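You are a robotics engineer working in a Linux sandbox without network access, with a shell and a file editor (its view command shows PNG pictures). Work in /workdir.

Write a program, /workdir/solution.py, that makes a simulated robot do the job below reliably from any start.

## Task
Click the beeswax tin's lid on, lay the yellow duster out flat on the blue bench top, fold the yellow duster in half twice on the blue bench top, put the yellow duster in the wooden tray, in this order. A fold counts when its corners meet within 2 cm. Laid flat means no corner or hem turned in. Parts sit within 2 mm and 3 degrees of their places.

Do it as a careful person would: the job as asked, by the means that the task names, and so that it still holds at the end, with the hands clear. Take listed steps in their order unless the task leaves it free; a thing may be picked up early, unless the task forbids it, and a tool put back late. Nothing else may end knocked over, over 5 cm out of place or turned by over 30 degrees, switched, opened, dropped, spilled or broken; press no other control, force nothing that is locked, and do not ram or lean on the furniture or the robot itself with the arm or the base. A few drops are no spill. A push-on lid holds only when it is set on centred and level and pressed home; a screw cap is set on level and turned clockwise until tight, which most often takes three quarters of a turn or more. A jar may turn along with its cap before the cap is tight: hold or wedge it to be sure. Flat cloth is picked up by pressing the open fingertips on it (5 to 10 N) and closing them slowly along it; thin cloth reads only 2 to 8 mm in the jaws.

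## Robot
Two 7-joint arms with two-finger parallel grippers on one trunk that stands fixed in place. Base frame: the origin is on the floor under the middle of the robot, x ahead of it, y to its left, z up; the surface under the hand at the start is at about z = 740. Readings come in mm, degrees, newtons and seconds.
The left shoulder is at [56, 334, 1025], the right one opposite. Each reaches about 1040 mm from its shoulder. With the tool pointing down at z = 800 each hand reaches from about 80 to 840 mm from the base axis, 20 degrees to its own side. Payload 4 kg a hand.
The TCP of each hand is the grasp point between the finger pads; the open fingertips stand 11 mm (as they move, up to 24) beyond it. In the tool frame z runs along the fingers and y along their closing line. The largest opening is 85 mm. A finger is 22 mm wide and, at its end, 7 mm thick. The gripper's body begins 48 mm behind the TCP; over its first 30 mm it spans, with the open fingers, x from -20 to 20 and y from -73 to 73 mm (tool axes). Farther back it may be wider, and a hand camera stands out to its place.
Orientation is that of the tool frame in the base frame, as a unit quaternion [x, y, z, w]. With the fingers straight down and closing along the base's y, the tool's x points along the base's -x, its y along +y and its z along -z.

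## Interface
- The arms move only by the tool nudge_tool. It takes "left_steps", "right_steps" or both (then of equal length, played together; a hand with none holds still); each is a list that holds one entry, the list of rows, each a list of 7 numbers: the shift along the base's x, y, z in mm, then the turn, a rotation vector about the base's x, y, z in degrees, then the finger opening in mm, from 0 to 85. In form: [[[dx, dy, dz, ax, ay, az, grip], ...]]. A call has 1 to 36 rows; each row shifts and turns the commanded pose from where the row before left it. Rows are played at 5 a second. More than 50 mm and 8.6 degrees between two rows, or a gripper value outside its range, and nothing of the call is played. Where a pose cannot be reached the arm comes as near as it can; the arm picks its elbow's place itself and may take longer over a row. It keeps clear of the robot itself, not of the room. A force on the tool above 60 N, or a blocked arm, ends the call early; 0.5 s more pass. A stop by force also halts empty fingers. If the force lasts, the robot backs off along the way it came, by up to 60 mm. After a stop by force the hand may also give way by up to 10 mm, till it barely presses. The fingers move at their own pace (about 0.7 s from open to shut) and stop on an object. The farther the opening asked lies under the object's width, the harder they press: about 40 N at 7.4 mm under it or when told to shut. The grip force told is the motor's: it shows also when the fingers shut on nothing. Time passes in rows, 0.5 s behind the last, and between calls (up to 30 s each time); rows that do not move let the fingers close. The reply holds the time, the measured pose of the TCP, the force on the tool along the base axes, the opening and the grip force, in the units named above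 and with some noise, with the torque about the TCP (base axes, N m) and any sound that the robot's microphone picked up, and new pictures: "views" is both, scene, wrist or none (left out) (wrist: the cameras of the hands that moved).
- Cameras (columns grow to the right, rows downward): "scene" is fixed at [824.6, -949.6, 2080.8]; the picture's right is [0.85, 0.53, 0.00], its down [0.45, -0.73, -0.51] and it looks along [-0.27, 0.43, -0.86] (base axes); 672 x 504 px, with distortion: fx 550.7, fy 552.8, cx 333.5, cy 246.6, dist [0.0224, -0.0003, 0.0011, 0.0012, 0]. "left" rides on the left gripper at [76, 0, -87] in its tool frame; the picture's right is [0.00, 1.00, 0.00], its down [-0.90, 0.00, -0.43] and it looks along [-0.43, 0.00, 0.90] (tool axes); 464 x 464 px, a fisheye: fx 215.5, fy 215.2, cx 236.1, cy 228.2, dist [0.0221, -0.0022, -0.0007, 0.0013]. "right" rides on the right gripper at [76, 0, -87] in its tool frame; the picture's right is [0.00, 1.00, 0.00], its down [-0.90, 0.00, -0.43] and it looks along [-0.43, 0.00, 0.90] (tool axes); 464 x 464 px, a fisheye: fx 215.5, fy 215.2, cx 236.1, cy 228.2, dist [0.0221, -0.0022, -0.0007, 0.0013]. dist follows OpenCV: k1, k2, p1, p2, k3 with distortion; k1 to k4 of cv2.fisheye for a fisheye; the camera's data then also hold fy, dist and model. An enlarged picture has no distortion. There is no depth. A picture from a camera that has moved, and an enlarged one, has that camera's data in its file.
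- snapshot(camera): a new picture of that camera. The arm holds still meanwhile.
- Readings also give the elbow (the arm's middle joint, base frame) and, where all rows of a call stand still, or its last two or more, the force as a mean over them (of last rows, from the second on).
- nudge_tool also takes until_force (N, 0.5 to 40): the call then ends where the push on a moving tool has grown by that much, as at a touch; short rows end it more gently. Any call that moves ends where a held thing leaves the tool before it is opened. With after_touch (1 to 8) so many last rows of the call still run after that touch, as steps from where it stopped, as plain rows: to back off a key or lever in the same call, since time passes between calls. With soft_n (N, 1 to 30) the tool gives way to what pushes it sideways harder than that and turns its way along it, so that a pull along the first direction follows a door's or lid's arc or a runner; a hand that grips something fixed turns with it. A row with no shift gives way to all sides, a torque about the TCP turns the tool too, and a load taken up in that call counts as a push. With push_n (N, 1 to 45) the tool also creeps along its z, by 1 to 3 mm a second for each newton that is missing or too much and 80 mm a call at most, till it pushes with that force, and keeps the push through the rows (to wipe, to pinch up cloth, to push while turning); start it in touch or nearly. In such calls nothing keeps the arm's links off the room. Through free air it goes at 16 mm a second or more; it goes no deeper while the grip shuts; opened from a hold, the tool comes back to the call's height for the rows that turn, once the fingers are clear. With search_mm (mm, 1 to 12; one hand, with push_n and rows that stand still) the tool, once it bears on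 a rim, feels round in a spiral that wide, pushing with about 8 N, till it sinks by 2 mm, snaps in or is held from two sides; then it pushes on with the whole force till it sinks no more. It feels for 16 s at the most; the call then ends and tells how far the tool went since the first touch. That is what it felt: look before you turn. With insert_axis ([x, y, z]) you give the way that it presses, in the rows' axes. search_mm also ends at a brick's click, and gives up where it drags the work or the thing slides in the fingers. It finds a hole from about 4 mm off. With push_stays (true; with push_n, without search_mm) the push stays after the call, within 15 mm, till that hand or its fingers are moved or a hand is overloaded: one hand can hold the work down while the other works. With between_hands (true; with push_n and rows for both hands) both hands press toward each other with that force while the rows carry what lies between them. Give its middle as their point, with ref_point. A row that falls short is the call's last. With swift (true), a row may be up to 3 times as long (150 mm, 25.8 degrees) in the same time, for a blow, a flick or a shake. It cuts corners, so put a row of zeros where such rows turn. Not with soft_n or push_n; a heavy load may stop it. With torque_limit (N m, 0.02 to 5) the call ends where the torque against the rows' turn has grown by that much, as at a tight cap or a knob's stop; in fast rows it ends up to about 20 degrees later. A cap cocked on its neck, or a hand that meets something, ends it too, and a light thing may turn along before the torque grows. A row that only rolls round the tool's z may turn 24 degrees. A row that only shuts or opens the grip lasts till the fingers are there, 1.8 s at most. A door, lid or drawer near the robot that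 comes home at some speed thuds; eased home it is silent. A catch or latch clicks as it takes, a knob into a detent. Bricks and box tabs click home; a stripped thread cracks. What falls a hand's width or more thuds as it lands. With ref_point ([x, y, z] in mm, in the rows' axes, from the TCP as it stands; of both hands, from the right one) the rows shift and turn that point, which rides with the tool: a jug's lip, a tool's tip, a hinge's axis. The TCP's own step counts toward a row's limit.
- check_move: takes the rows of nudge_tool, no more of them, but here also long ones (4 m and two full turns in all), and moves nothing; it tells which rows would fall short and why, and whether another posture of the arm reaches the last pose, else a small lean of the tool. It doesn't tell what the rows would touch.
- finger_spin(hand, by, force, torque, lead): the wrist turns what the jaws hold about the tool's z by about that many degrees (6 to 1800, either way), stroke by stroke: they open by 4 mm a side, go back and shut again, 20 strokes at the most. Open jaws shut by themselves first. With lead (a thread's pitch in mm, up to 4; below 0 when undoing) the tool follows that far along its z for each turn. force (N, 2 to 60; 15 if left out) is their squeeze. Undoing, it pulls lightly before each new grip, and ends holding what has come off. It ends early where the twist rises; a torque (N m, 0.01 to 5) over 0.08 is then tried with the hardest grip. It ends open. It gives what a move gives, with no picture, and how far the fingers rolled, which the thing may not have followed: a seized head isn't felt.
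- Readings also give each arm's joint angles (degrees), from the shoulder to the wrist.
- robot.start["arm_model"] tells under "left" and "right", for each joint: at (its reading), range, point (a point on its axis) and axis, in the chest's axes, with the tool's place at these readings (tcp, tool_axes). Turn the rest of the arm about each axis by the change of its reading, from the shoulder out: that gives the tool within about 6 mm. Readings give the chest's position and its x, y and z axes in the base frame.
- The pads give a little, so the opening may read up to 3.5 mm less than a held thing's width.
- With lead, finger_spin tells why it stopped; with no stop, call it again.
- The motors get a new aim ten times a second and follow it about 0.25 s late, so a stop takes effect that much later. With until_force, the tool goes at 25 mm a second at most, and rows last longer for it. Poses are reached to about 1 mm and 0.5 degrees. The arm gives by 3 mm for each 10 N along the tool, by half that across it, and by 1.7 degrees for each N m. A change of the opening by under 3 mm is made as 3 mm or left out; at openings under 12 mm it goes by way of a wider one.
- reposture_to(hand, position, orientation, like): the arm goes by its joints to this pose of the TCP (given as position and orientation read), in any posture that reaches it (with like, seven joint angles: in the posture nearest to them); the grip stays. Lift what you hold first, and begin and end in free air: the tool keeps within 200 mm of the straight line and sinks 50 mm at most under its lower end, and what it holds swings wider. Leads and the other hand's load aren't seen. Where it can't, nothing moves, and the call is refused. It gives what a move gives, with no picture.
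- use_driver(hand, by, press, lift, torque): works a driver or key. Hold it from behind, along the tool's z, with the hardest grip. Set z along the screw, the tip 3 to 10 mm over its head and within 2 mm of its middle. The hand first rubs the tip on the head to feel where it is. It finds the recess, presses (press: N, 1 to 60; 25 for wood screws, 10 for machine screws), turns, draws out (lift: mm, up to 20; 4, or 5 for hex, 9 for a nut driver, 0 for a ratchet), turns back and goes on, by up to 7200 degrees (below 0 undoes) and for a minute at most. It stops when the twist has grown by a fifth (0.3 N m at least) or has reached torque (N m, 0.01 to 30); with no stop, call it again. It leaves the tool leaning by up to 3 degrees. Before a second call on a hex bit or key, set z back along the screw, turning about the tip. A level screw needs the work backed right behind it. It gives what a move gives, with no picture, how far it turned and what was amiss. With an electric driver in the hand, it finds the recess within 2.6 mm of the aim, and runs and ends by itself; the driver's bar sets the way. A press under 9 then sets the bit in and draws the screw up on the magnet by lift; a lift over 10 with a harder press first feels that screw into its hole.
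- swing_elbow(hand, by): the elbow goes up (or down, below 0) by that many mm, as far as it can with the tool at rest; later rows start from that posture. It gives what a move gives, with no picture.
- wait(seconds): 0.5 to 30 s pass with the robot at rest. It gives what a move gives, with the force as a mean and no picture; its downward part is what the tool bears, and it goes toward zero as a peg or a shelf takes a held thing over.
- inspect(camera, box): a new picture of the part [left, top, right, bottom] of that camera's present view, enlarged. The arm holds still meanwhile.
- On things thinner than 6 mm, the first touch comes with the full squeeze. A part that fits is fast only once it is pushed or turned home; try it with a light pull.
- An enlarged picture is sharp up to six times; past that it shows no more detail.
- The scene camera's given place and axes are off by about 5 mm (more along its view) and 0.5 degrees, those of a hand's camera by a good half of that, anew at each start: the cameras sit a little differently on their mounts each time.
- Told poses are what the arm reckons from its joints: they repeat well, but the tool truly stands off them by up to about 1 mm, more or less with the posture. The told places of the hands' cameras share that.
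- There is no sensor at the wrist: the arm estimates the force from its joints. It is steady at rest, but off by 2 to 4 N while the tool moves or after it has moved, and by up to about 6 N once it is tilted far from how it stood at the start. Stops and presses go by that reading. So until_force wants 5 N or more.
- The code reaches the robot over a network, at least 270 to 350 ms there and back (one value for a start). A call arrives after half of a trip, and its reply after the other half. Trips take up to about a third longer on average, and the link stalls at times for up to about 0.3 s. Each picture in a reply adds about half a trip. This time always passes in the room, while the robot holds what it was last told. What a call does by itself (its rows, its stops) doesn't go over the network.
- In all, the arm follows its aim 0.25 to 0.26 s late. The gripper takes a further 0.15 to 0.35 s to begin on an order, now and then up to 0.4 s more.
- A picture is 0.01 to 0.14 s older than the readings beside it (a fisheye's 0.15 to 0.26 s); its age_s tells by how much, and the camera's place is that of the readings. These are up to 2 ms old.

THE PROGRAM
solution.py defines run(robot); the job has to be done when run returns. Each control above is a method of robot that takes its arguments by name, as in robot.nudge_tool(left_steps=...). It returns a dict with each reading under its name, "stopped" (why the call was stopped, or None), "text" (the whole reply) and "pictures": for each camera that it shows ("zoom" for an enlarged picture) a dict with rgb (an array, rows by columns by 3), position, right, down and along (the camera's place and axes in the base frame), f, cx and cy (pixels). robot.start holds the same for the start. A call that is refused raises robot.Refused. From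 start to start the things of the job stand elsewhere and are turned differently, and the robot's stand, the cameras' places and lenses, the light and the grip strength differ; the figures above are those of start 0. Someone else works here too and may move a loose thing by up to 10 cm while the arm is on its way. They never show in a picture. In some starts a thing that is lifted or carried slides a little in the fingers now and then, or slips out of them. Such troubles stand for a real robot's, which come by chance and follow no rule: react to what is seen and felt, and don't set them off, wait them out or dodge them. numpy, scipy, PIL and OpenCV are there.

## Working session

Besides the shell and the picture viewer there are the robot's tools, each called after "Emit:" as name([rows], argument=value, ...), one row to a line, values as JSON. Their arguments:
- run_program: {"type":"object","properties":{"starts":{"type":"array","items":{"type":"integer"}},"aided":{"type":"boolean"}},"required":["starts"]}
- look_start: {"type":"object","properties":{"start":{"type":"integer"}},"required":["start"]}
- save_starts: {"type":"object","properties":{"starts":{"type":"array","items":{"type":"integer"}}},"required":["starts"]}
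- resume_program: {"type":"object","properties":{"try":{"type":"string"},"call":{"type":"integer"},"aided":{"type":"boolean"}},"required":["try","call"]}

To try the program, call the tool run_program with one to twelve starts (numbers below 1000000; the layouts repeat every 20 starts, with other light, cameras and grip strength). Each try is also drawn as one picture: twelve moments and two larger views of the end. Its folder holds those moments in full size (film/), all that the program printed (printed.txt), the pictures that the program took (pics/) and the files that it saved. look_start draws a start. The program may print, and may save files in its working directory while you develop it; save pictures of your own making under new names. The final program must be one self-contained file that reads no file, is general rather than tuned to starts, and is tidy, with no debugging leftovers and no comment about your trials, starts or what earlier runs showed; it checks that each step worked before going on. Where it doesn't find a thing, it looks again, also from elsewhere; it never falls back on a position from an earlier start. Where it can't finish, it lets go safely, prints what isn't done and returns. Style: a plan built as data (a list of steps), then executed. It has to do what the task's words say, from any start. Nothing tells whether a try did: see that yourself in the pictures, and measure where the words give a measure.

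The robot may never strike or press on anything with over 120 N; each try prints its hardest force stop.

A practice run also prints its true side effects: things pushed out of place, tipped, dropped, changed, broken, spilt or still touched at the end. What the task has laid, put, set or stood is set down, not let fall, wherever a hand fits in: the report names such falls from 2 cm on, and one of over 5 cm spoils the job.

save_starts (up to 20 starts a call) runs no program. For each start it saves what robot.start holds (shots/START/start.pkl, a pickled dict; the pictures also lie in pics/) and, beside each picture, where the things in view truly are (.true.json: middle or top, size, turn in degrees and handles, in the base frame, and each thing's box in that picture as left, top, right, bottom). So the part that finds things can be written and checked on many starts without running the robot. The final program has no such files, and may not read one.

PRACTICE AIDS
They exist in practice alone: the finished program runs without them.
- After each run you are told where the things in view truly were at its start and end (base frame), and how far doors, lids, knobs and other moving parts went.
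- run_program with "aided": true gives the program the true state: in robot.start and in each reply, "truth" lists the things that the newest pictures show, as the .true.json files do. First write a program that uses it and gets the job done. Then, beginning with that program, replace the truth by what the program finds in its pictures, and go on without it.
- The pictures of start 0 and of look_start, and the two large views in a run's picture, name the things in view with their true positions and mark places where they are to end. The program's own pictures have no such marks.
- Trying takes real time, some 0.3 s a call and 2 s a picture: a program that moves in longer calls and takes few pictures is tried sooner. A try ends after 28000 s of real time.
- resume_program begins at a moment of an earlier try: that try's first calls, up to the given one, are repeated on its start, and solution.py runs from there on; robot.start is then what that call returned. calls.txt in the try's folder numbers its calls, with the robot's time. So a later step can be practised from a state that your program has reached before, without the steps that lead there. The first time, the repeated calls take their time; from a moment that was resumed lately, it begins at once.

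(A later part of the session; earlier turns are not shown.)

```bash
cd /workdir/dev; cat plan.py
```

```text
# ---------------------------------------------------------------- planning the duster's moves

class Bite(namedtuple("Bite", "point way opening lead", defaults=[50.0, 0.5])):
    """A pinch whose jaws shut along `way` and meet at `point`. With a lead of 0 both fingers sweep alike;
    with 0.5 the hand goes along, so that the inner finger rests and only the outer one sweeps."""

    def middle(self):
        return self.point - self.way * self.opening * self.lead

    def span(self, beyond=0.0):
        return self.middle() + np.outer(np.linspace(-1, 1, 6), self.way * (self.opening / 2 + beyond))


class Carry(namedtuple("Carry", "bites poses paths goal over", defaults=[False])):
    """For each hand that takes part: its bite, its pose there, and its path to where it lets go.
    Also where the duster's middle will be, and whether the pinched ridge is to tip over forward."""

    def way(self, hand, pose):
        """The direction of a hand's bite once the hand has turned to a pose."""
        return heading(azimuth(self.bites[hand].way) + pose.yaw - self.poses[hand].yaw)


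def pinch_pose(hand, bite, then=0.0):
    middle = bite.middle()
    return level_pose(hand, above(middle, 2.5), yaw_for(hand, middle, bite.way, then))


def landing(hand, point, yaw, inward):
    """Poses that set a pinch down while drawing it back a little, so that its free end spreads outward."""
    last = touch_pose(hand, point, yaw)
    return [last.shifted(np.r_[-inward * 12, 26]), last.shifted(np.r_[-inward * 12, 14]), last]


def combing(bench, y, yaw, hanging):
    """Poses that dip hanging cloth behind the bench's front edge and pull it up over it,
    which strokes its lower corners out straight."""
    lean = np.array([-18.0, 0.0])
    return [Pose(above((bench.front + back, y), height), yaw, lean)
            for back, height in ((-32, hanging + 40), (-32, max(hanging - 100, 55)), (22, max(hanging - 110, 48)))]


def lay_places(bench, travel, length, width, lead, farthest=740.0):
    """End points for a drag along `travel`, each with the cost of the strip of bench that it covers."""
    ends = np.mgrid[330:800:10, -420:421:10].reshape(2, -1).T.astype(float)
    back, side = (a.ravel() for a in np.meshgrid(np.linspace(-lead, length - lead, 13), np.linspace(-0.5, 0.5, 9)))
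    way = heading(travel)
    spots = ends[:, None] - np.outer(back, way) + np.outer(side * width, across(way))
    x, y = spots[..., 0], abs(spots[..., 1] + 20)
    cramped = np.maximum(45 - bench.room(spots), 0) ** 2 + 2 * np.maximum(30 - bench.inside(spots), 0) ** 2
    remote = 0.01 * np.maximum(y - 170, 0) ** 2 + 0.1 * np.maximum(np.maximum(x - farthest, 350 - x), 0) ** 2
    return ends, (cramped + remote).mean(axis=1) + 0.25 * cramped.max(axis=1)


def hem_bite(duster, bench, run, slant):
    """A bite near the first end of a length of hem, on a single layer if there is one, or None."""
    bites = []
    for index in range(min(len(run) // 3, 20)):
        along = unit(run[index + 9] - run[index + 3])
        inward = across(along) * np.sign(across(along) @ (duster.centre - run[index]))
        way = inward * np.cos(np.radians(slant)) + along * np.sin(np.radians(slant))
        bite = Bite(run[index] + 12 * inward + 13 * along + way * 50, way)
        if bench.clearance(bite.span(4)).min() > 15 and duster.view.read(duster.mask, bite.span()[1:]).all():
            layered = duster.view.read(duster.from_inner_hem, bite.span()).min() < 13
            bites.append((index + 16 * layered, bite))
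    return min(bites, key=lambda entry: entry[0])[1] if bites else None


def hem_carry(bench, bites, travel):
    """Both hands hang the duster up by one hem and drag it down flat along `travel` (0 or 180), or None.
    If the hem is laid towards the side where the cloth was, the duster turns over."""
    left, right = (bites[hand].point for hand in HANDS)
    turn = wrap(90 - azimuth(left - right))
    way, origin = heading(travel), (left + right) / 2
    slants = {hand: wrap(azimuth(bites[hand].way) + turn - travel) for hand in HANDS}
    over = abs(slants["left"]) < 90
    turns = {hand: turn - 2 * slants[hand] * over for hand in HANDS}
    poses = {hand: pinch_pose(hand, bites[hand], turns[hand]) for hand in HANDS}
    if abs(turn) > 105 or None in poses.values():
        return None
    ends, costs = lay_places(bench, travel, DUSTER, DUSTER, 48)
    if travel == 0:
        end = ends[np.argmin(costs)]
        start = np.array([bench.front + 100, end[1]])
    else:
        lengths = np.minimum(min(bench.front + BENCH_DEPTH - 40, 880) - ends[:, 0], 480)
        best = np.argmin(costs + 0.2 * (480 - lengths) + 1e4 * (lengths < 380))
        end, start = ends[best], ends[best] - way * lengths[best]
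    paths = {}
    for hand in HANDS:
        def offset(share, slack=2):
            return SIDE[hand] * heading(90 - turn * (1 - share)) * (norm(left - right) / 2 - slack)

        def pose(middle, share, height):
            return free_pose(hand, above(middle + offset(share), height), poses[hand].yaw + turns[hand] * share)

        yaw = poses[hand].yaw + turns[hand]
        path = [pose(origin + (start - origin) * share, share, height)
                for share, height in ((0, 60), (0.15, 230), (0.55, 350), (1, 350))]
        if travel == 0:
            path += combing(bench, (end + offset(1))[1], yaw, 290)
        else:
            path += [pose(start, 1, 330), pose(end - way * 285, 1, 260)]
        path.append(pose(end - way * 60, 1, 65))
        if over:
            paths[hand] = path + landing(hand, end + offset(1, 4), yaw, way)
        else:
            paths[hand] = path + landing(hand, end + offset(1, 11), yaw, heading(azimuth(bites[hand].way) + turn))
    return Carry(bites, poses, paths, end - way * 120, over)


def hem_carries(duster, bench, over):
    """Ways to spread the duster from two bites on one hem, the most promising first."""
    found = []
    corners = [point for point, _, is_corner in duster.tips() if is_corner]
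    for run in duster.hems(210):
        cornered = sum(any(norm(end - corner) < 20 for corner in corners) for end in run[[0, -1]])
        for slant in (45, 0):
            pair = [hem_bite(duster, bench, points, slant) for points in (run, run[::-1])]
            if None in pair or norm(pair[0].point - pair[1].point) < 195:
                continue
            for travel, order in itertools.product((0, 180), (pair, pair[::-1])):
                carry = hem_carry(bench, dict(zip(HANDS, order)), travel)
                if carry:
                    turn = abs(wrap(90 - azimuth(order[0].point - order[1].point)))
                    held = norm(pair[0].middle() - pair[1].middle()) + 0.6 * slant
                    found.append((held + 40 * cornered - 0.3 * turn - 0.25 * travel - 200 * (carry.over != over), carry))
    return [carry for _, carry in sorted(found, key=lambda entry: -entry[0])]


def tip_carry(bench, hand, bite):
    """One hand hangs the duster up by one point and draws it out long on the bench, or None."""
    options = []
    for travel in range(0, 360, 15):
        ends, costs = lay_places(bench, travel, 450, 220, 30)
        starts = ends - heading(travel) * 500
        far = norm(starts - SHOULDER[hand][:2])
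        fits = ((far > 340) & (far < 850) & (norm(ends - SHOULDER[hand][:2]) < 780)
                & (starts[:, 0] > max(bench.front, 300)) & (starts[:, 0] < bench.front + BENCH_DEPTH - 20))
        costs = costs + 120 * heading(travel)[0] ** 2 + 1e4 * ~fits
        options.append((costs.min(), travel, ends[np.argmin(costs)]))
    _, travel, end = min(options, key=lambda option: option[0])
    way = heading(travel)
    turn = wrap(travel + 180 - azimuth(bite.way))
    pose = pinch_pose(hand, bite, np.clip(turn, -100, 100))
    if pose is None:
        return None
    start = end - way * 500
    route = [(bite.point + (start - bite.point) * share, share, height)
             for share, height in ((0, 80), (0.2, 300), (0.6, 450), (1, 480))] + [(end - way * 50, 1, 60)]

    def yaw(point, share):
        return np.clip(pose.yaw + turn * share, outward(hand, point) - 135, outward(hand, point) + 135)

    path = [free_pose(hand, above(point, height), yaw(point, share)) for point, share, height in route]
    return Carry({hand: bite}, {hand: pose}, {hand: path + landing(hand, end, yaw(end, 1), -way)}, end - way * 180)


def tip_carries(duster, bench, avoid):
    """Ways to draw the duster out by a point that sticks out, the most promising first."""
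    def promise(tip):
        point, inward, is_corner = tip
        layered = duster.view.read(duster.from_inner_hem, point + inward * 25) < 25
        hemmed = duster.hemmed[norm(duster.outline - point) < 30].mean()
        used = sum(norm(point - place) < 70 for place in avoid)
        return norm(point - duster.centre) + 60 * is_corner + 30 * hemmed - 60 * layered - 150 * used

    for point, inward, _ in sorted(duster.tips(), key=promise, reverse=True):
        for swing in (0, 40, -40, 80, -80):
            way = heading(azimuth(inward) + swing)
            bite = Bite(point + inward * 32 + way * 25, way)
            if bench.clearance(bite.span(4)).min() > 15:
                for hand in sorted(HANDS, key=lambda hand: -SIDE[hand] * point[1]):
                    carry = tip_carry(bench, hand, bite) if pinch_pose(hand, bite) else None
                    if carry:
                        yield carry


def sweeps(duster, bench):
    """Ways to stroke a flap outward, as paths for the hand that strokes and for the one that holds the duster."""
    spots = duster.view.points[duster.view.grown(duster.mask, -18)][::53]
    for tip, edge in duster.flaps():
        way = unit(edge - tip)
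        start, end = tip - way * 25, edge + way * (norm(edge - tip) + 30)
        behind = spots[((start - spots) @ way > 120) & (norm(spots - start) > 205)]
        if len(behind) and bench.room(np.linspace(start, end, 8)).min() > 16:
            spot = min(behind, key=lambda spot: 2 * abs((spot - start) @ across(way)) + norm(spot - start))
            for hand in sorted(HANDS, key=lambda hand: SIDE[hand] * (spot - start)[1]):
                first = touch_pose(hand, start, yaw_for(hand, start, way))
                hold = touch_pose(other(hand), spot, yaw_for(other(hand), spot, way))
                yield {hand: [first, first.shifted(np.r_[end - start, 0.0])], other(hand): [hold, hold]}


def fold_carry(bench, bites, width):
    """The hands pinch the line of the fold, hang both halves from it and draw them down one on the other."""
    turn = wrap(-azimuth(next(iter(bites.values())).way))
    poses = {hand: pinch_pose(hand, bite, turn) for hand, bite in bites.items()}
    if abs(turn) > 135 or None in poses.values():
        return None
    origin = np.mean([bite.point for bite in bites.values()], axis=0)
    ends, costs = lay_places(bench, 0, DUSTER / 2 + 50, width, 55, 620.0)
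    lanes = np.linspace(ends * [0, 1] + [bench.front + 20, 0], ends, 6)
    blocked = sum(np.maximum(25 - bench.room(lanes + [0, side * width]), 0).sum(axis=0) for side in (-0.5, -0.4, 0.4, 0.5))
    end = ends[np.argmin(costs + blocked + 0.02 * norm(ends - [500, -60]))]
    paths = {}
    for hand, bite in bites.items():
        offset = (bite.point - origin) * 0.99
        yaw = poses[hand].yaw + turn

        def pose(middle, share, height):
            place = middle + norm(offset) * heading(azimuth(offset) + turn * share)
            return free_pose(hand, above(place, height), poses[hand].yaw + turn * share)

        start = np.array([bench.front + 80, end[1]])
        path = [pose(origin, 0, 100), pose(origin, 0, 175), pose((origin + start) / 2, 0.5, 180), pose(start, 1, 180)]
        path += combing(bench, path[-1].tip[1], yaw, 135)
        paths[hand] = path + [pose(end - [20, 0], 1, 28), pose(end, 1, 8 if len(bites) > 1 else 12)]
    return Carry(bites, poses, paths, end - [50, 0], True)


def first_folds(duster, bench):
    """Ways to fold the flat duster, with a hand near each end of the fold."""
    edges = sorted(duster.edges(), key=lambda edge: edge.inward[1])
    for left, right in ((edges[0], edges[3]), (edges[1], edges[2]), (edges[2], edges[1])):
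        along = unit(right.middle - left.middle)
        way = across(along)
        bites = {hand: Bite(edge.middle + SIDE[hand] * along * 22 - way * 3, way, 70.0, 0.0)
                 for hand, edge in zip(HANDS, (left, right))}
        carry = fold_carry(bench, bites, DUSTER)
        if carry:
            yield carry


def second_folds(duster, bench):
    """Ways to fold the halved duster across, with one hand in the middle."""
    edge = max(duster.edges(), key=lambda edge: edge.length + 100 * edge.hemmed)
    for hand, side in itertools.product(HANDS[::-1], (1, -1)):
        bite = Bite(duster.chord(edge).mean(axis=0), across(edge.inward) * side, 80.0, 0.0)
        carry = fold_carry(bench, {hand: bite}, DUSTER / 2)
        if carry:
            yield carry


def tray_carry(duster, tray):
    """The right hand takes the folded duster by its last fold and draws it over the tray's rim, or None."""
    spine = min(duster.edges(), key=lambda edge: edge.inward[0] + 2 * edge.hemmed)
    first, last = duster.chord(spine)
    bite = Bite(first + spine.inward * 54, spine.inward, 60.0)
    hanging = norm(last - bite.point)
    way = heading(tray.yaw - 90)
    turn = wrap(azimuth(-way) - azimuth(bite.way))
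    pose = pinch_pose("right", bite, turn)
    if pose is None:
        return None
    rim = tray.centre - way * TRAY / 2
    end = tray.centre + way * (hanging - norm(last - first) / 2 + 4)
    route = [(bite.point, 0, 40), (bite.point + bite.way * 30, 0, hanging + 55), (rim - way * 50, 1, hanging + 55),
             (rim - way * 45, 1, hanging + 22), (rim + way * 20, 1, hanging + 12), (rim + way * 60, 1, 68),
             (end - way * 20, 1, 45), (end, 1, 16)]
    path = [free_pose("right", above(point, height), pose.yaw + turn * share) for point, share, height in route]
    return Carry({"right": bite}, {"right": pose.shifted(UP * 4)}, {"right": path}, tray.centre, True)
```

```bash
cd /workdir/dev; cat job.py
```

```text
# ---------------------------------------------------------------- the robot at its bench

class Station(Arms):
    """The arms with their cameras, and what these have seen of the bench."""

    def __init__(self, robot):
        super().__init__(robot)
        self.bench = None
        self.camera_error = {}

    def corrected(self, hand, picture):
        error = self.pose(hand).rotation().apply(self.camera_error.get(hand, np.zeros(3)))
        return dict(picture, position=picture["position"] - error)

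    def snapshot(self, hand):
        return self.corrected(hand, self.call("snapshot", camera=hand)["pictures"][hand])

    def enlarge(self, hand, picture, points):
        pixels = project(picture, points)
        middle, half = (pixels.max(axis=0) + pixels.min(axis=0)) / 2, np.ptp(pixels, axis=0).max() / 2 + 2
        box = np.clip([*(middle - half), *(middle + half)], 0, len(picture["rgb"]) - 1)
        return self.corrected(hand, self.call("inspect", camera=hand, box=[int(edge) for edge in box])["pictures"]["zoom"])

    def view_from(self, hand, pose):
        """A picture from a pose, with the other hand out of the way."""
        self.move({hand: [pose], other(hand): [parked(other(hand))]}, 300, 16)
        return self.snapshot(hand)

    def overview(self, hand, place):
        self.opening[hand] = 85.0
        picture = self.view_from(hand, look_pose(hand, place, 300.0))
        self.bench.update(picture)
        return picture

    def survey(self, _):
        """Bring both arms to a posture with room for the wrists, and map the bench."""
        for hand, y in (("left", 380.0), ("right", -300.0)):
            pose = Pose(np.array([350.0, y, 1010.0]), 0.0, np.zeros(2))
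            self.call("reposture_to", hand=hand, position=pose.tcp().tolist(),
                      orientation=pose.rotation().as_quat().tolist(), like=[0, 10, 0, 100, 0, 70, 0])
        self.bench = Bench([self.snapshot(hand) for hand in HANDS])
        self.overview("right", self.bench.spot(280, 0))

    def calibrate(self, hand, place, height, locate):
        """Find how a camera sits on its mount: its error turns with the hand, while a thing stays put."""
        if hand in self.camera_error:
            return
        axes, places = [], []
        for turn in (85, 0, -85):
            places.append(locate(self.view_from(hand, look_pose(hand, place, height, [turn]))))
            axes.append(np.c_[np.eye(2), self.pose(hand).rotation().as_matrix()[:2, :2]])
        solution = np.linalg.lstsq(np.vstack(axes), np.ravel(places), rcond=None)[0]
        if abs(np.vstack(axes) @ solution - np.ravel(places)).max() > 1.5:
            raise Setback("something moved while the camera was being checked")
        self.camera_error[hand] = np.r_[solution[2:], 0.0]

    def make_safe(self):
        """Set down whatever is held, on the bench, and lift the open hands."""
        holding = [hand for hand in HANDS if self.opening[hand] < self.gap(hand) - 1.5]
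        if holding and max(self.height(hand) for hand in holding) > 20:
            now = {hand: self.pose(hand) for hand in holding}
            middle = np.mean([pose.tip[:2] for pose in now.values()], axis=0)
            spots = middle + np.mgrid[-400:401:20, -400:401:20].reshape(2, -1).T
            spot = min(spots, key=lambda spot: norm(spot - middle) + 20 * sum(
                max(70 - self.bench.clearance(pose.tip[:2] + spot - middle), 0) for pose in now.values()))
            now = {hand: pose.shifted(np.r_[spot - middle, max(BENCH + 45 - pose.tip[2], 0)]) for hand, pose in now.items()}
            self.play(self.rows({hand: [pose] for hand, pose in now.items()}, 120.0, 8.0))
            self.lower({hand: free_pose(hand, above(pose.tip, 0), pose.yaw) for hand, pose in now.items()})
        for hand in holding:
            self.stay([hand], 1, min(self.gap(hand) + 25, 85.0))
        low = [hand for hand in HANDS if self.height(hand) < 120]
        if low:
            self.lift(low, 110)


class Tin:
    """The beeswax tin and its lid; the left hand's work."""

    HAND = "left"

    def __init__(self, station):
        self.station = station
        self.shut = False

    def look(self):
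        """The places of the tin and the lid, unless the tin is shut."""
        station, found = self.station, {}
        for back, aside in ((140, 330), (200, 160), (140, 470), (330, 330), (200, -100)):
            if self.shut or len(found) == 2:
                return found
            spot = station.bench.spot(back, aside)
            for disc in find_discs(station.overview(self.HAND, spot), station.bench, spot, (LID + TIN) / 2, 420.0):
                found.setdefault("lid" if disc.lettered else "tin", disc.place)
        return found

    def middle(self, picture, near, height):
        box = [above(near + heading(angle) * 38, height) for angle in range(0, 360, 45)]
        return disc_middle(self.station.enlarge(self.HAND, picture, np.array(box)), near, height)

    def pick_out(self, picture, near, height, lettered):
        for disc in find_discs(picture, self.station.bench, near, height, 160.0):
            if disc.lettered == lettered:
                return disc.place
        raise Setback("the tin or its lid is not where it was seen")

    def sight(self, place, height, lettered):
        """The exact middle of the lid or the tin, seen from close above, and the picture."""
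        for _ in range(4):
            picture = self.station.view_from(self.HAND, look_pose(self.HAND, place, height + 15))
            place, aimed = self.pick_out(picture, place, height, lettered), place
            if norm(place - aimed) < 5:
                return self.middle(picture, place, height), picture
        raise Setback("the tin or its lid does not stay put")

    def upright(self, place, height):
        return Pose(above(place, height), self.station.pose(self.HAND).yaw, np.zeros(2))

    def seat(self, picture):
        """Where the lid seems to sit in the jaws, in the hand's own axes."""
        pose = self.station.pose(self.HAND)
        offset = self.middle(picture, pose.tip[:2], pose.tip[2] - BENCH + LID + 1) - pose.tip[:2]
        return pose.rotation().inv().apply(np.r_[offset, 0.0])

    def take_lid(self, place, top):
        station, hand = self.station, self.HAND
        station.opening[hand] = 78.0
        station.move({hand: [self.upright(place, top + 15)]})
        station.lower({hand: self.upright(place, top - LID - 1)})
        if station.height(hand) > top - LID + 1:
            raise Setback("the fingers met something on their way to the lid")
        station.stay([hand], 2, 50.0)
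        if not 55 < station.gap(hand) < 64:
            raise Setback("the jaws missed the lid")

    def set_lid(self, place, level, **push):
        station, hand = self.station, self.HAND
        station.move({hand: [self.upright(place, TIN + 14)]})
        station.move({hand: [self.upright(place, level + 7)]}, 60)
        station.lower({hand: self.upright(place, level - 14)}, 6.0)
        if push:
            station.stay([hand], 8, **push)
        station.stay([hand], 1, 74.0)
        station.lift([hand], 35)

    def press_home(self, place):
        """Press the lid's middle with the shut fingertips; returns how high its top then is."""
        station, hand = self.station, self.HAND
        station.opening[hand] = 0.0
        station.move({hand: [self.upright(station.pose(hand).tip, 52), self.upright(place, 52)]}, 60)
        station.lower({hand: self.upright(place, SHUT_TIN - 5)}, 6.0)
        station.stay([hand], 10, push_n=36)
        top = station.height(hand) - 1.3
        station.lift([hand], 35)
        station.opening[hand] = 85.0
        return top

    def close(self, found):
        station, hand = self.station, self.HAND
        if "lid" not in found:
            raise Setback("the lid is nowhere to be seen")
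        if "tin" in found:
            station.calibrate(hand, found["lid"], 120.0, lambda picture: self.middle(
                picture, self.pick_out(picture, found["lid"], LID, True), LID))
            self.take_lid(self.sight(found["lid"], LID, True)[0], LID)
            seat = self.seat(station.snapshot(hand))
            station.lift([hand], 40)
            tin, picture = self.sight(found["tin"], TIN, False)
            if norm(self.seat(picture) - seat) > 1.5 or station.gap(hand) < 55:
                raise Setback("the lid slid in the jaws")
            self.set_lid(tin, TIN, push_n=20)
        lid = self.sight(tin if "tin" in found else found["lid"], SHUT_TIN + 4, True)[0]
        top = self.press_home(lid)
        if abs(top - SHUT_TIN) < 2:
            self.shut, station.bench.tin = True, lid
        elif top > SHUT_TIN:
            self.take_lid(self.sight(lid, top, True)[0], top)
            station.lift([hand], 15)
            station.bench.tin = lid
            station.bench.update(station.snapshot(hand))
            station.bench.tin = None
            raise Setback("the lid did not go home")


class Laundry:
    """The duster, from its heap to the tray."""

    def __init__(self, station):
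        self.station = station
        self.place = None       # where the duster was last seen or laid
        self.seen = None        # how it looked, as long as it has not been touched since
        self.tray = None
        self.used = []          # places where it has just been held
        self.history = []       # the moves towards flat, each with how open the duster was before

    # -------- looking

    def rough(self, picture, around, step=2.0):
        return Duster(TopView([picture], around - 450, around + 450, step), self.station.bench)

    def search(self):
        bench = self.station.bench
        spots = [bench.spot(back, aside) for back, aside in ((150, 0), (330, 0), (200, -330), (200, 330))]
        for spot in spots if self.place is None else [self.place] + spots:
            hand = "left" if spot[1] > 0 else "right"
            picture = self.station.overview(hand, spot)
            try:
                return hand, spot, picture, self.rough(picture, spot)
            except Setback:
                continue
        raise Setback("the duster is nowhere to be seen")

    def look(self):
        """The duster as it lies now, seen from straight above."""
        station = self.station
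        if self.seen is not None:
            return self.seen
        for _ in range(3):
            hand, spot, picture, rough = self.search()
            self.place = (rough.outline.min(axis=0) + rough.outline.max(axis=0)) / 2
            if "right" not in station.camera_error:
                station.calibrate("right", self.place, 260.0, lambda view: self.rough(view, self.place, 1.5).centre)
            elif norm(self.place - spot) < 70:
                break
        count = 1 if np.ptp(rough.outline, axis=0).max() < 260 else 4
        spots = rough.view.points[rough.view.grown(rough.mask, 16)]
        sector = (np.degrees(np.arctan2(*(spots - self.place).T[::-1])) - station.pose(hand).yaw) % 360 * count // 360
        pictures = [station.enlarge(hand, picture, np.c_[part, np.full(len(part), BENCH)])
                    for part in (spots[sector == index] for index in range(count)) if len(part) > 50]
        self.seen = Duster(TopView([picture] + pictures, spots.min(axis=0) - 35, spots.max(axis=0) + 35), station.bench)
        return self.seen

    def has_moved(self, duster, hand):
        """Whether a hand that hovers over the duster sees it lie otherwise than it was seen."""
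        before = duster.view
        now = TopView([self.station.snapshot(hand)], before.low, before.points[-1, -1] + before.step / 2, before.step)
        near = now.seen & (norm(now.points - now.eye[:2]) < 170)
        gone = now.blue & before.grown(duster.mask, -12)
        come = now.yellow & before.blue & ~before.grown(duster.mask, 30)
        return (near & (gone | come)).sum() * now.step ** 2 > 500

    def find_tray(self):
        station = self.station
        spots = [station.bench.spot(back, aside) for back, aside in ((150, -390), (250, -300), (150, -480))]
        for spot in spots if self.tray is None else [self.tray.centre] + spots:
            tray = find_tray(station.overview("right", spot), spot)
            if tray.match > 0.55:
                self.tray = tray
                return tray
        raise Setback("the tray is nowhere to be seen")

    def look_in_tray(self):
        """None if the folded duster lies in the tray; otherwise the duster as it lies."""
        if self.tray is not None and self.seen is None:
            picture = self.station.overview("right", self.tray.centre)
            tray = find_tray(picture, self.tray.centre)
            view = TopView([picture], tray.centre - 250, tray.centre + 250, 2.0, 15.0)
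            cloth = view.points[largest(view.grown(view.grown(view.yellow, -6), 6))] - tray.centre
            if tray.match > 0.45 and 0.18 < len(cloth) * view.step ** 2 / DUSTER ** 2 < 0.36:
                if max(abs(cloth @ heading(tray.yaw + turn)).max() for turn in (0, 90)) < TRAY / 2 - 3:
                    return None
        return self.look()

    # -------- handling

    def first_possible(self, carries):
        for carry in itertools.islice(filter(None, carries), 12):
            paths = {hand: [pose.shifted(UP * 90), pose, *carry.paths[hand]] for hand, pose in carry.poses.items()}
            paths.update({hand: [parked(hand)] * len(paths[other(hand)]) for hand in HANDS if hand not in paths})
            if self.station.can_move(paths):
                return carry
        raise Setback("the hands cannot get at the duster")

    def press_on(self, poses, force, duster=None):
        """Bring open fingertips down on the duster; if it is given, make sure that it still lies as seen."""
        station = self.station
        paths = {hand: [pose.shifted(UP * 90), pose.shifted(UP * 34)] for hand, pose in poses.items()}
        paths.update({hand: [parked(hand)] * 2 for hand in HANDS if hand not in poses})
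        self.seen = None
        station.move(paths, [300, 200], 16)
        if duster is not None and any(self.has_moved(duster, hand) for hand in poses):
            raise Setback("the duster has been moved")
        station.lower(poses, 10.0)
        station.stay(poses, 6, push_n=force)
        if max(station.height(hand) for hand in poses) > 18:
            raise Setback("something hard lies under the fingers")

    def pinch(self, carry, duster=None):
        """Press the open fingertips on the cloth and close them along it."""
        station, bites = self.station, carry.bites
        station.opening.update({hand: bite.opening for hand, bite in bites.items()})
        self.press_on(carry.poses, PRESS, duster)
        station.opening.update(dict.fromkeys(bites, 0.0))
        station.play({hand: [[*(bite.way * bite.opening * bite.lead * share), 0.1 * sway, 0, 0, 0, 0]
                             for share, sway in ((0.35, 1), (0.35, -1), (0.2, 1), (0.08, -1), (0.02, 1), (0, -1))]
                      for hand, bite in bites.items()}, push_n=PRESS)
        if max(station.gap(hand) for hand in bites) > 20:
            station.stay(bites, 4, push_n=PRESS)
        if min(station.squeeze(hand) for hand in bites) < 12:
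            station.stay(bites, 4, push_n=2)
        weak = [hand for hand in bites if station.squeeze(hand) < 5 and station.gap(hand) < 4]
        if weak:
            station.stay(weak, 1, 4.0, push_n=3)
            station.stay(weak, 1, 0.0, push_n=3)
        if not all(1.9 < station.gap(hand) < 26 for hand in bites):
            self.smooth_out(carry)
            raise Setback("the pinch did not take the cloth")

    def follow(self, paths):
        """Carry cloth along paths. If a hand loses its hold, the rest is set down without leaving the bench."""
        station = self.station
        lost = False
        for _ in range(5):
            lead, path = next(iter(paths.items()))
            corners = [station.pose(lead).tip] + [pose.tip for pose in path]
            reply = station.play(station.rows(paths, 180.0, 12.0))
            if "left the tool" not in (reply["stopped"] or ""):
                break
            lost = min(station.gap(hand) for hand in paths) < 1.7
            here = station.pose(lead).tip
            passed = np.argmin([norm(here - a) + norm(here - b) - norm(a - b) for a, b in zip(corners, corners[1:])])
            keep = [index for index in range(passed, len(path))
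                    if not lost or path[index].tip[0] > station.bench.front + 40 or index == len(path) - 1]
            paths = {hand: [path[index] for index in keep] for hand, path in paths.items()}
        if reply["stopped"]:
            raise Setback(reply["stopped"])

    def smooth_out(self, carry, draw=0.0):
        """Open the fingers along the bench, which smooths the pinched ridge out, and lift them."""
        station, bites = self.station, carry.bites
        station.stay(bites, 3, push_n=5)
        station.opening.update({hand: bite.opening for hand, bite in bites.items()})
        shifts = {hand: -carry.way(hand, station.pose(hand)) * (bite.opening * bite.lead + draw) for hand, bite in bites.items()}
        station.play({hand: [[*(shift * share), 0.1 * sway, 0, 0, 0, bites[hand].opening]
                             for share, sway in ((0.3, 1), (0.3, -1), (0.2, 1), (0.1, -1), (0.1, 1))]
                      for hand, shift in shifts.items()}, push_n=5)
        station.lift(bites)

    def tip_over(self, carry, rise):
        """Open the fingers just over the bench, and tip the ridge that stood between them forward."""
        station = self.station
        station.opening.update({hand: station.gap(hand) + 28 for hand in carry.bites})
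        station.stay(carry.bites)
        paths = {}
        for hand, path in carry.paths.items():
            pose, way = station.pose(hand), carry.way(hand, station.pose(hand))
            ahead = pose.shifted(np.r_[way * np.sign(way @ (path[-1].tip - path[-2].tip)[:2]) * 45, rise])
            paths[hand] = [ahead, free_pose(hand, ahead.tip + UP * 80, ahead.yaw)]
        station.move(paths, [80, 200])

    def sweep(self, paths):
        """While one hand holds the duster down, the other glides just over it and turns a flap out."""
        station = self.station
        hand, holder = paths
        station.opening.update(dict.fromkeys(HANDS, 20.0))
        self.press_on({hand: path[0] for hand, path in paths.items()}, 6.0)
        level = station.height(hand) + 1.6
        station.stay([holder], 2, push_n=7, push_stays=True)
        station.play({hand: [[0, 0, 5, 0, 0, 0, 20]]})
        for pose in paths[hand]:
            station.move({hand: [Pose(above(pose.tip, level), pose.yaw, pose.lean)]}, 80)
        station.lift(HANDS)

    # -------- the steps

    def spread(self, duster):
        """One move towards a flat duster."""
        station, bench = self.station, self.station.bench
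        share = duster.area / DUSTER ** 2
        moves = [move for move, _ in self.history]
        if share > 0.78 and moves[-3:] != ["sweep"] * 3:
            for paths in itertools.islice(sweeps(duster, bench), 6):
                if station.can_move({hand: [path[0].shifted(UP * 90), *path] for hand, path in paths.items()}):
                    self.history.append(("sweep", share))
                    return self.sweep(paths)
        lays = [(move, before) for move, before in self.history if move != "sweep"]
        stuck = len(lays) >= 3 and all(move != "tip" and share < before + 0.04 for move, before in lays[-2:]) and share < 0.8
        tucked = share > 0.85 and moves[-1:] != ["sweep"] and len(lays) > 0 and lays[-1][0] == "hem" and lays[-1][1] > 0.8
        hems = [] if stuck else hem_carries(duster, bench, tucked)
        carry = self.first_possible(itertools.chain(hems[:6], tip_carries(duster, bench, self.used)))
        self.used += [bite.point for bite in carry.bites.values()]
        self.pinch(carry)
        self.history.append(("tip" if len(carry.bites) == 1 else "flip" if carry.over else "hem", share))
        self.place, self.used = carry.goal, [path[-1].tip[:2] for path in carry.paths.values()]
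        self.follow(carry.paths)
        if carry.over:
            self.tip_over(carry, 0.0)
        else:
            self.smooth_out(carry, 16.0)

    def fold(self, duster, carries):
        carry = self.first_possible(carries(duster, self.station.bench))
        self.pinch(carry, duster)
        self.place = carry.goal
        self.follow(carry.paths)
        self.tip_over(carry, 6.0)

    def put_away(self, duster):
        tray = self.find_tray()
        carry = self.first_possible([tray_carry(duster, tray)])
        self.pinch(carry, duster)
        self.follow({"right": carry.paths["right"][:3]})
        now = find_tray(self.station.snapshot("right"), tray.centre)
        if now.match > 0.35 and norm(now.centre - tray.centre) > 15:
            self.tray, carry = now, tray_carry(duster, now)
        self.place = carry.goal
        self.follow({"right": carry.paths["right"][2:]})
        self.tip_over(carry, 10.0)


# ---------------------------------------------------------------- the plan

Step = namedtuple("Step", "goal look done ready act tries")


def make_plan(station):
    """Each step looks; if it is done the next follows, if it cannot begin the one before is taken up again."""
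    tin, laundry = Tin(station), Laundry(station)

    def always(_):
        return True

    return [
        Step("find the bench", lambda: station.bench, bool, always, station.survey, 3),
        Step("click the tin's lid on", tin.look, lambda _: tin.shut, always, tin.close, 8),
        Step("lay the duster out flat", laundry.look, Duster.lies_flat, always, laundry.spread, 30),
        Step("fold the duster in half", laundry.look, Duster.folded_once, Duster.lies_flat,
             lambda duster: laundry.fold(duster, first_folds), 8),
        Step("fold the duster in half again", laundry.look, Duster.folded_twice, Duster.folded_once,
             lambda duster: laundry.fold(duster, second_folds), 8),
        Step("put the duster in the tray", laundry.look_in_tray, lambda duster: duster is None, Duster.folded_twice,
             laundry.put_away, 6),
    ]


def run(robot):
    station = Station(robot)
    plan = make_plan(station)
    tries = [0] * len(plan)
    index = 0
    while index < len(plan):
        step = plan[index]
        try:
            sight = step.look()
            if step.done(sight):
                index += 1
            elif not step.ready(sight):
                index -= 1
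            elif tries[index] >= step.tries:
                break
            else:
                step.act(sight)
                tries[index] += 1
        except (Setback, robot.Refused) as trouble:
            print(f"{step.goal}: {trouble}")
            tries[index] += 1
            with contextlib.suppress(Setback, robot.Refused):
                station.make_safe()
            if tries[index] > step.tries:
                break
    with contextlib.suppress(Setback, robot.Refused):
        station.move({hand: [parked(hand)] for hand in HANDS})
    print("Not done: " + "; ".join(step.goal for step in plan[index:]) if plan[index:] else "Done.")
```

```bash
cd /workdir/dev; cat dbg.py; cat draw.py; cat pic.py; cat multi.py lg.sh lb.sh; ls ../runs | tail -30; nproc; free -g
```

```text
# ======== development only
import os, pickle, time, inspect as _insp
np.set_printoptions(precision=1, suppress=True, linewidth=200)
LOG=open('log.txt','w'); TRUTH={}; COUNT=[0,0]; LAST={}
def log(*a): print(*a,file=LOG,flush=True)
def save(p,name):
    COUNT[0]+=1; n=f'x{COUNT[0]:03d}_{name}'
    if isinstance(p,dict): cv2.imwrite(n+'.png',p['rgb'][...,::-1]); pickle.dump((p,dict(TRUTH)),open(n+'.pkl','wb'))
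    else: cv2.imwrite(n+'.png',p[...,::-1])
    log('   saved',n)
def corners(): return np.array(TRUTH['yellow duster']['own_corners'])
def cloth():
    t=TRUTH.get('yellow duster')
    if t: log('   cloth',np.array(t['own_corners']).astype(int).tolist(),t['top_z'],t['lies_open'])
_call=Arms.call
def _logged(self,control,**kw):
    for t in self.state.get('truth') or []: TRUTH.setdefault(t['name'],t)
    who=next((f.function for f in _insp.stack(0)[1:] if f.function not in ('call','play','move','stay','can_move','<lambda>','<listcomp>','<dictcomp>')),'')
    rep=_call(self,control,**kw); COUNT[1]+=1; L=self.state
    for t in rep.get('truth') or []: TRUTH[t['name']]=t
    if control=='check_move': log('   check:',' | '.join(l[:200] for l in rep['text'].split('\n') if not l.startswith(('left_','right_','chest','time'))))
    elif control in ('snapshot','inspect'): LAST[control]=next(iter(rep['pictures'].values()))
    else:
        log(f"[{who}] t={L['time']} #{COUNT[1]} real={time.time()%10000:.0f}",*[f"{h[0]}:{L[h+'_position']} F{L[h+'_force']} g{L[h+'_finger_gap']}/{L[h+'_grip_force']}" for h in HANDS],*[np.round(L[h+'_joint angles']).astype(int) for h in HANDS])
        for l in rep.get('text','').split('\n'):
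            if not l.startswith(('left_','right_','chest','time')) and l.strip() and 'allow a turn' not in l: log('     >',l[:260])
    return rep
Arms.call=_logged
def xsnap(A,cam,name=None):
    p=A.call('snapshot',camera=cam)['pictures'][cam]
    if name: save(p,name)
    return p
def xzoom(A,cam,pic,P,half,name):
    u=project(pic,np.array(P,float)); p=A.call('inspect',camera=cam,box=[int(u[0]-half),int(max(u[1]-half,0)),int(u[0]+half),int(u[1]+half)])['pictures']['zoom']; save(p,name); return p

def note_duster(D):
    cloth(); c=D.corners(); log('   SEEN area %.2f hemmed %.2f inner %d flat %s'%(D.area/DUSTER**2,D.hemmed.mean(),D.inner_hem.sum(),D.lies_flat()),norm(c-np.roll(c,1,0)),c.ravel())
    COUNT[0]+=1; LAST['n']=f'x{COUNT[0]:03d}_look'; pickle.dump((LAST['pics'],dict(TRUTH)),open(LAST['n']+'.pkl','wb'))
    cv2.imwrite(LAST['n']+'.png',frame(draw(D))[...,::-1])
def frame(im,size=560):
    k=min(1,size/max(im.shape[:2])); im=cv2.resize(im,None,fx=k,fy=k); o=np.zeros((size,size,3),np.uint8); o[:im.shape[0],:im.shape[1]]=im; return o
def note_carry(D,c):
    log('   CARRY',*[f'{h} bite {b.point} az {azimuth(b.way):.0f} yaw {c.poses[h].yaw:.0f} lean {c.poses[h].lean} -> {c.paths[h][-1].tip} yaw {c.paths[h][-1].yaw:.0f};' for h,b in c.bites.items()])
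    cv2.imwrite(LAST['n']+'.png',frame(draw(D,[(b.point-b.way*b.opening,b.point) for b in c.bites.values()]))[...,::-1])
def draw(D,marks=()):
    v=D.view; im=v.rgb.copy(); px=lambda p:tuple(int(a) for a in np.round((np.asarray(p)[:2]-v.low)/v.step))
    im[D.inner_hem]=(255,0,255)
    for p,h in zip(D.outline,D.hemmed): cv2.circle(im,px(p),1,(0,255,0) if h else (0,0,255),-1)
    for r in D.hems(140):
        a,b=r[0],r[-1]
        n=across(unit(b-a))*-8; cv2.line(im,px(a+n),px(b+n),(255,255,255),2)
    for p,i,c in D.tips(): cv2.line(im,px(p),px(p-i*20),(255,0,0) if c else (0,0,0),3)
    for p,q in marks: cv2.line(im,px(p),px(q),(0,0,0),2); cv2.circle(im,px(q),5,(0,0,0),2)
    im=np.ascontiguousarray(im.transpose(1,0,2)[::-1,::-1])
    c=D.corners(); cv2.putText(im,f'{D.area/DUSTER**2:.2f} {D.hemmed.mean():.2f} {D.lies_flat()} '+' '.join(f'{a:.0f}' for a in norm(c-np.roll(c,1,0))),(5,im.shape[0]-8),0,0.7,(255,255,255),2)
    return im
import json,cv2,numpy as np,glob
def load(f):
    j=json.load(open(f[:-4]+'.json')); p=dict(j); p['rgb']=cv2.imread(f)[...,::-1].copy(); return p
def truth(s):
    T={}
    for f in glob.glob(f'/workdir/shots/{s%20}/pics/*.true.json'):
        for t in json.load(open(f))['things']: T[t['name']]=t
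    return T
import sys,glob,os
from sheet import sheet
# multi.py RUN cols scale pat1 pat2 ...
ds=sorted(glob.glob('/workdir/runs/%s_start*'%sys.argv[1]),key=lambda d:int(d.split('start')[-1]))
f=[];l=[]
for d in ds:
    for pat in sys.argv[4:]:
        for a in sorted(glob.glob(d+'/'+pat)): f.append(a); l.append(d.split('start')[-1]+':'+os.path.basename(a)[:-4])
sheet(f,int(sys.argv[2]),'/workdir/dev/s.png',float(sys.argv[3]),l); print(len(f))
#!/bin/bash
cat /workdir/runs/$1*/log.txt | sed -e 's/ real=[0-9]*//' -e 's/\] \[[-0-9 ]*\]$/]/' -e 's/ \[[-0-9 ]*\]$//' | grep -v saved | cut -c1-200
#!/bin/bash
/workdir/dev/lg.sh $1 | grep -vE '^\[(look|let_go|resumed|survey)' | sed -E -e 's/ [lr]:\[[0-9.]*, -?[0-9.]*, 10[56][0-9.]*\] F\[[^]]*\] g[0-9.\/]*//' -e 's/F\[[^,]*, [^,]*, /F/g' -e 's/([0-9]{3})\.[0-9],/\1,/g' -e 's/\] g/ g/g' | cut -c1-${2:-150}
006_start5
006_start6
006_start7
007_start7
008_start2
008_start4
008_start7
009_start7
010_start7
011_start7
012_start0
012_start1
012_start2
012_start3
012_start4
012_start5
012_start6
012_start7
013_start7
014_start7
015_start7
016_start7
017_start7
018_start7
019_start7
020_start7
021_start7
022_start7
023_start7
024_start7
2
               total        used        free      shared  buff/cache   available
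Mem:               3           0           3           0           0           3
Swap:              0           0           0
```

```bash
cd /workdir; ls runs/012_start0 runs/012_start0/pics | head -40; cat shots/0/pics/*scene.true.json | head -80; ls shots
```

```text
runs/012_start0:
calls.txt
film
film.png
log.txt
pics
printed.txt
solution.py
x001_look.pkl
x001_look.png
x002_look.pkl
x002_look.png
x003_look.pkl
x003_look.png
x004_look.pkl
x004_look.png
x005_look.pkl
x005_look.png

runs/012_start0/pics:
000_left.json
000_left.png
000_right.json
000_right.png
000_scene.json
000_scene.png
005_left.json
005_left.png
006_right.json
006_right.png
008_right.json
008_right.png
009_zoom.json
009_zoom.png
024_right.json
024_right.png
025_zoom.json
025_zoom.png
039_left.json
039_left.png
{"time_s": 0.0, "things": [{"name": "beeswax tin", "centre": [400.0, 65.0, 754.0], "size": [54.0, 54.0, 28.0], "yaw": -149.0, "tilt": 0, "foot_top_z": [740.0, 768.0], "box": [384, 151, 402, 171]}, {"name": "beeswax lid", "centre": [342.0, 334.0, 745.0], "size": [60.0, 60.0, 11.0], "yaw": -174.0, "tilt": 0, "foot_top_z": [740.0, 751.0], "box": [407, 94, 425, 110]}, {"name": "yellow duster", "centre": [342.0, -72.0, 762.0], "corners": [[259.0, 3.0, 747.0], [290.0, -159.0, 748.0], [457.0, -100.0, 750.0], [394.0, 1.0, 756.0]], "top_z": 801.0, "own_corners": [[388.0, -55.0, 741.0], [457.0, -100.0, 750.0], [348.0, -43.0, 794.0], [301.0, -14.0, 741.0]], "lies_open": 0.21, "box": [324, 155, 384, 208]}, {"name": "blue bench top", "top": [528.0, -60.0, 740.0], "size": [1180.0, 580.0], "yaw": -90.0}, {"name": "duster tray", "top": [391.0, -471.0, 745.0], "size": [233.0, 223.0], "yaw": -87.0}, {"name": "pink t-shirt", "centre": [698.0, 376.0, 776.0], "corners": [[602.0, 434.0, 754.0], [693.0, 263.0, 752.0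], [792.0, 351.0, 748.0], [709.0, 469.0, 749.0]], "top_z": 852.0, "own_corners": [[628.0, 373.0, 746.0], [689.0, 374.0, 746.0], [728.0, 279.0, 745.0], [641.0, 456.0, 749.0]], "lies_open": 0.19, "neck": [783.0, 377.0, 747.0], "box": [495, 106, 553, 158]}, {"name": "wash basket", "centre": [693.0, 370.0, 777.0], "size": [260.0, 210.0, 75.0], "yaw": -90.0, "tilt": 0, "foot_top_z": [740.0, 815.0], "box": [475, 85, 572, 177]}]}0
1
10
11
12
13
14
15
16
17
18
19
2
3
4
5
6
7
8
9
```

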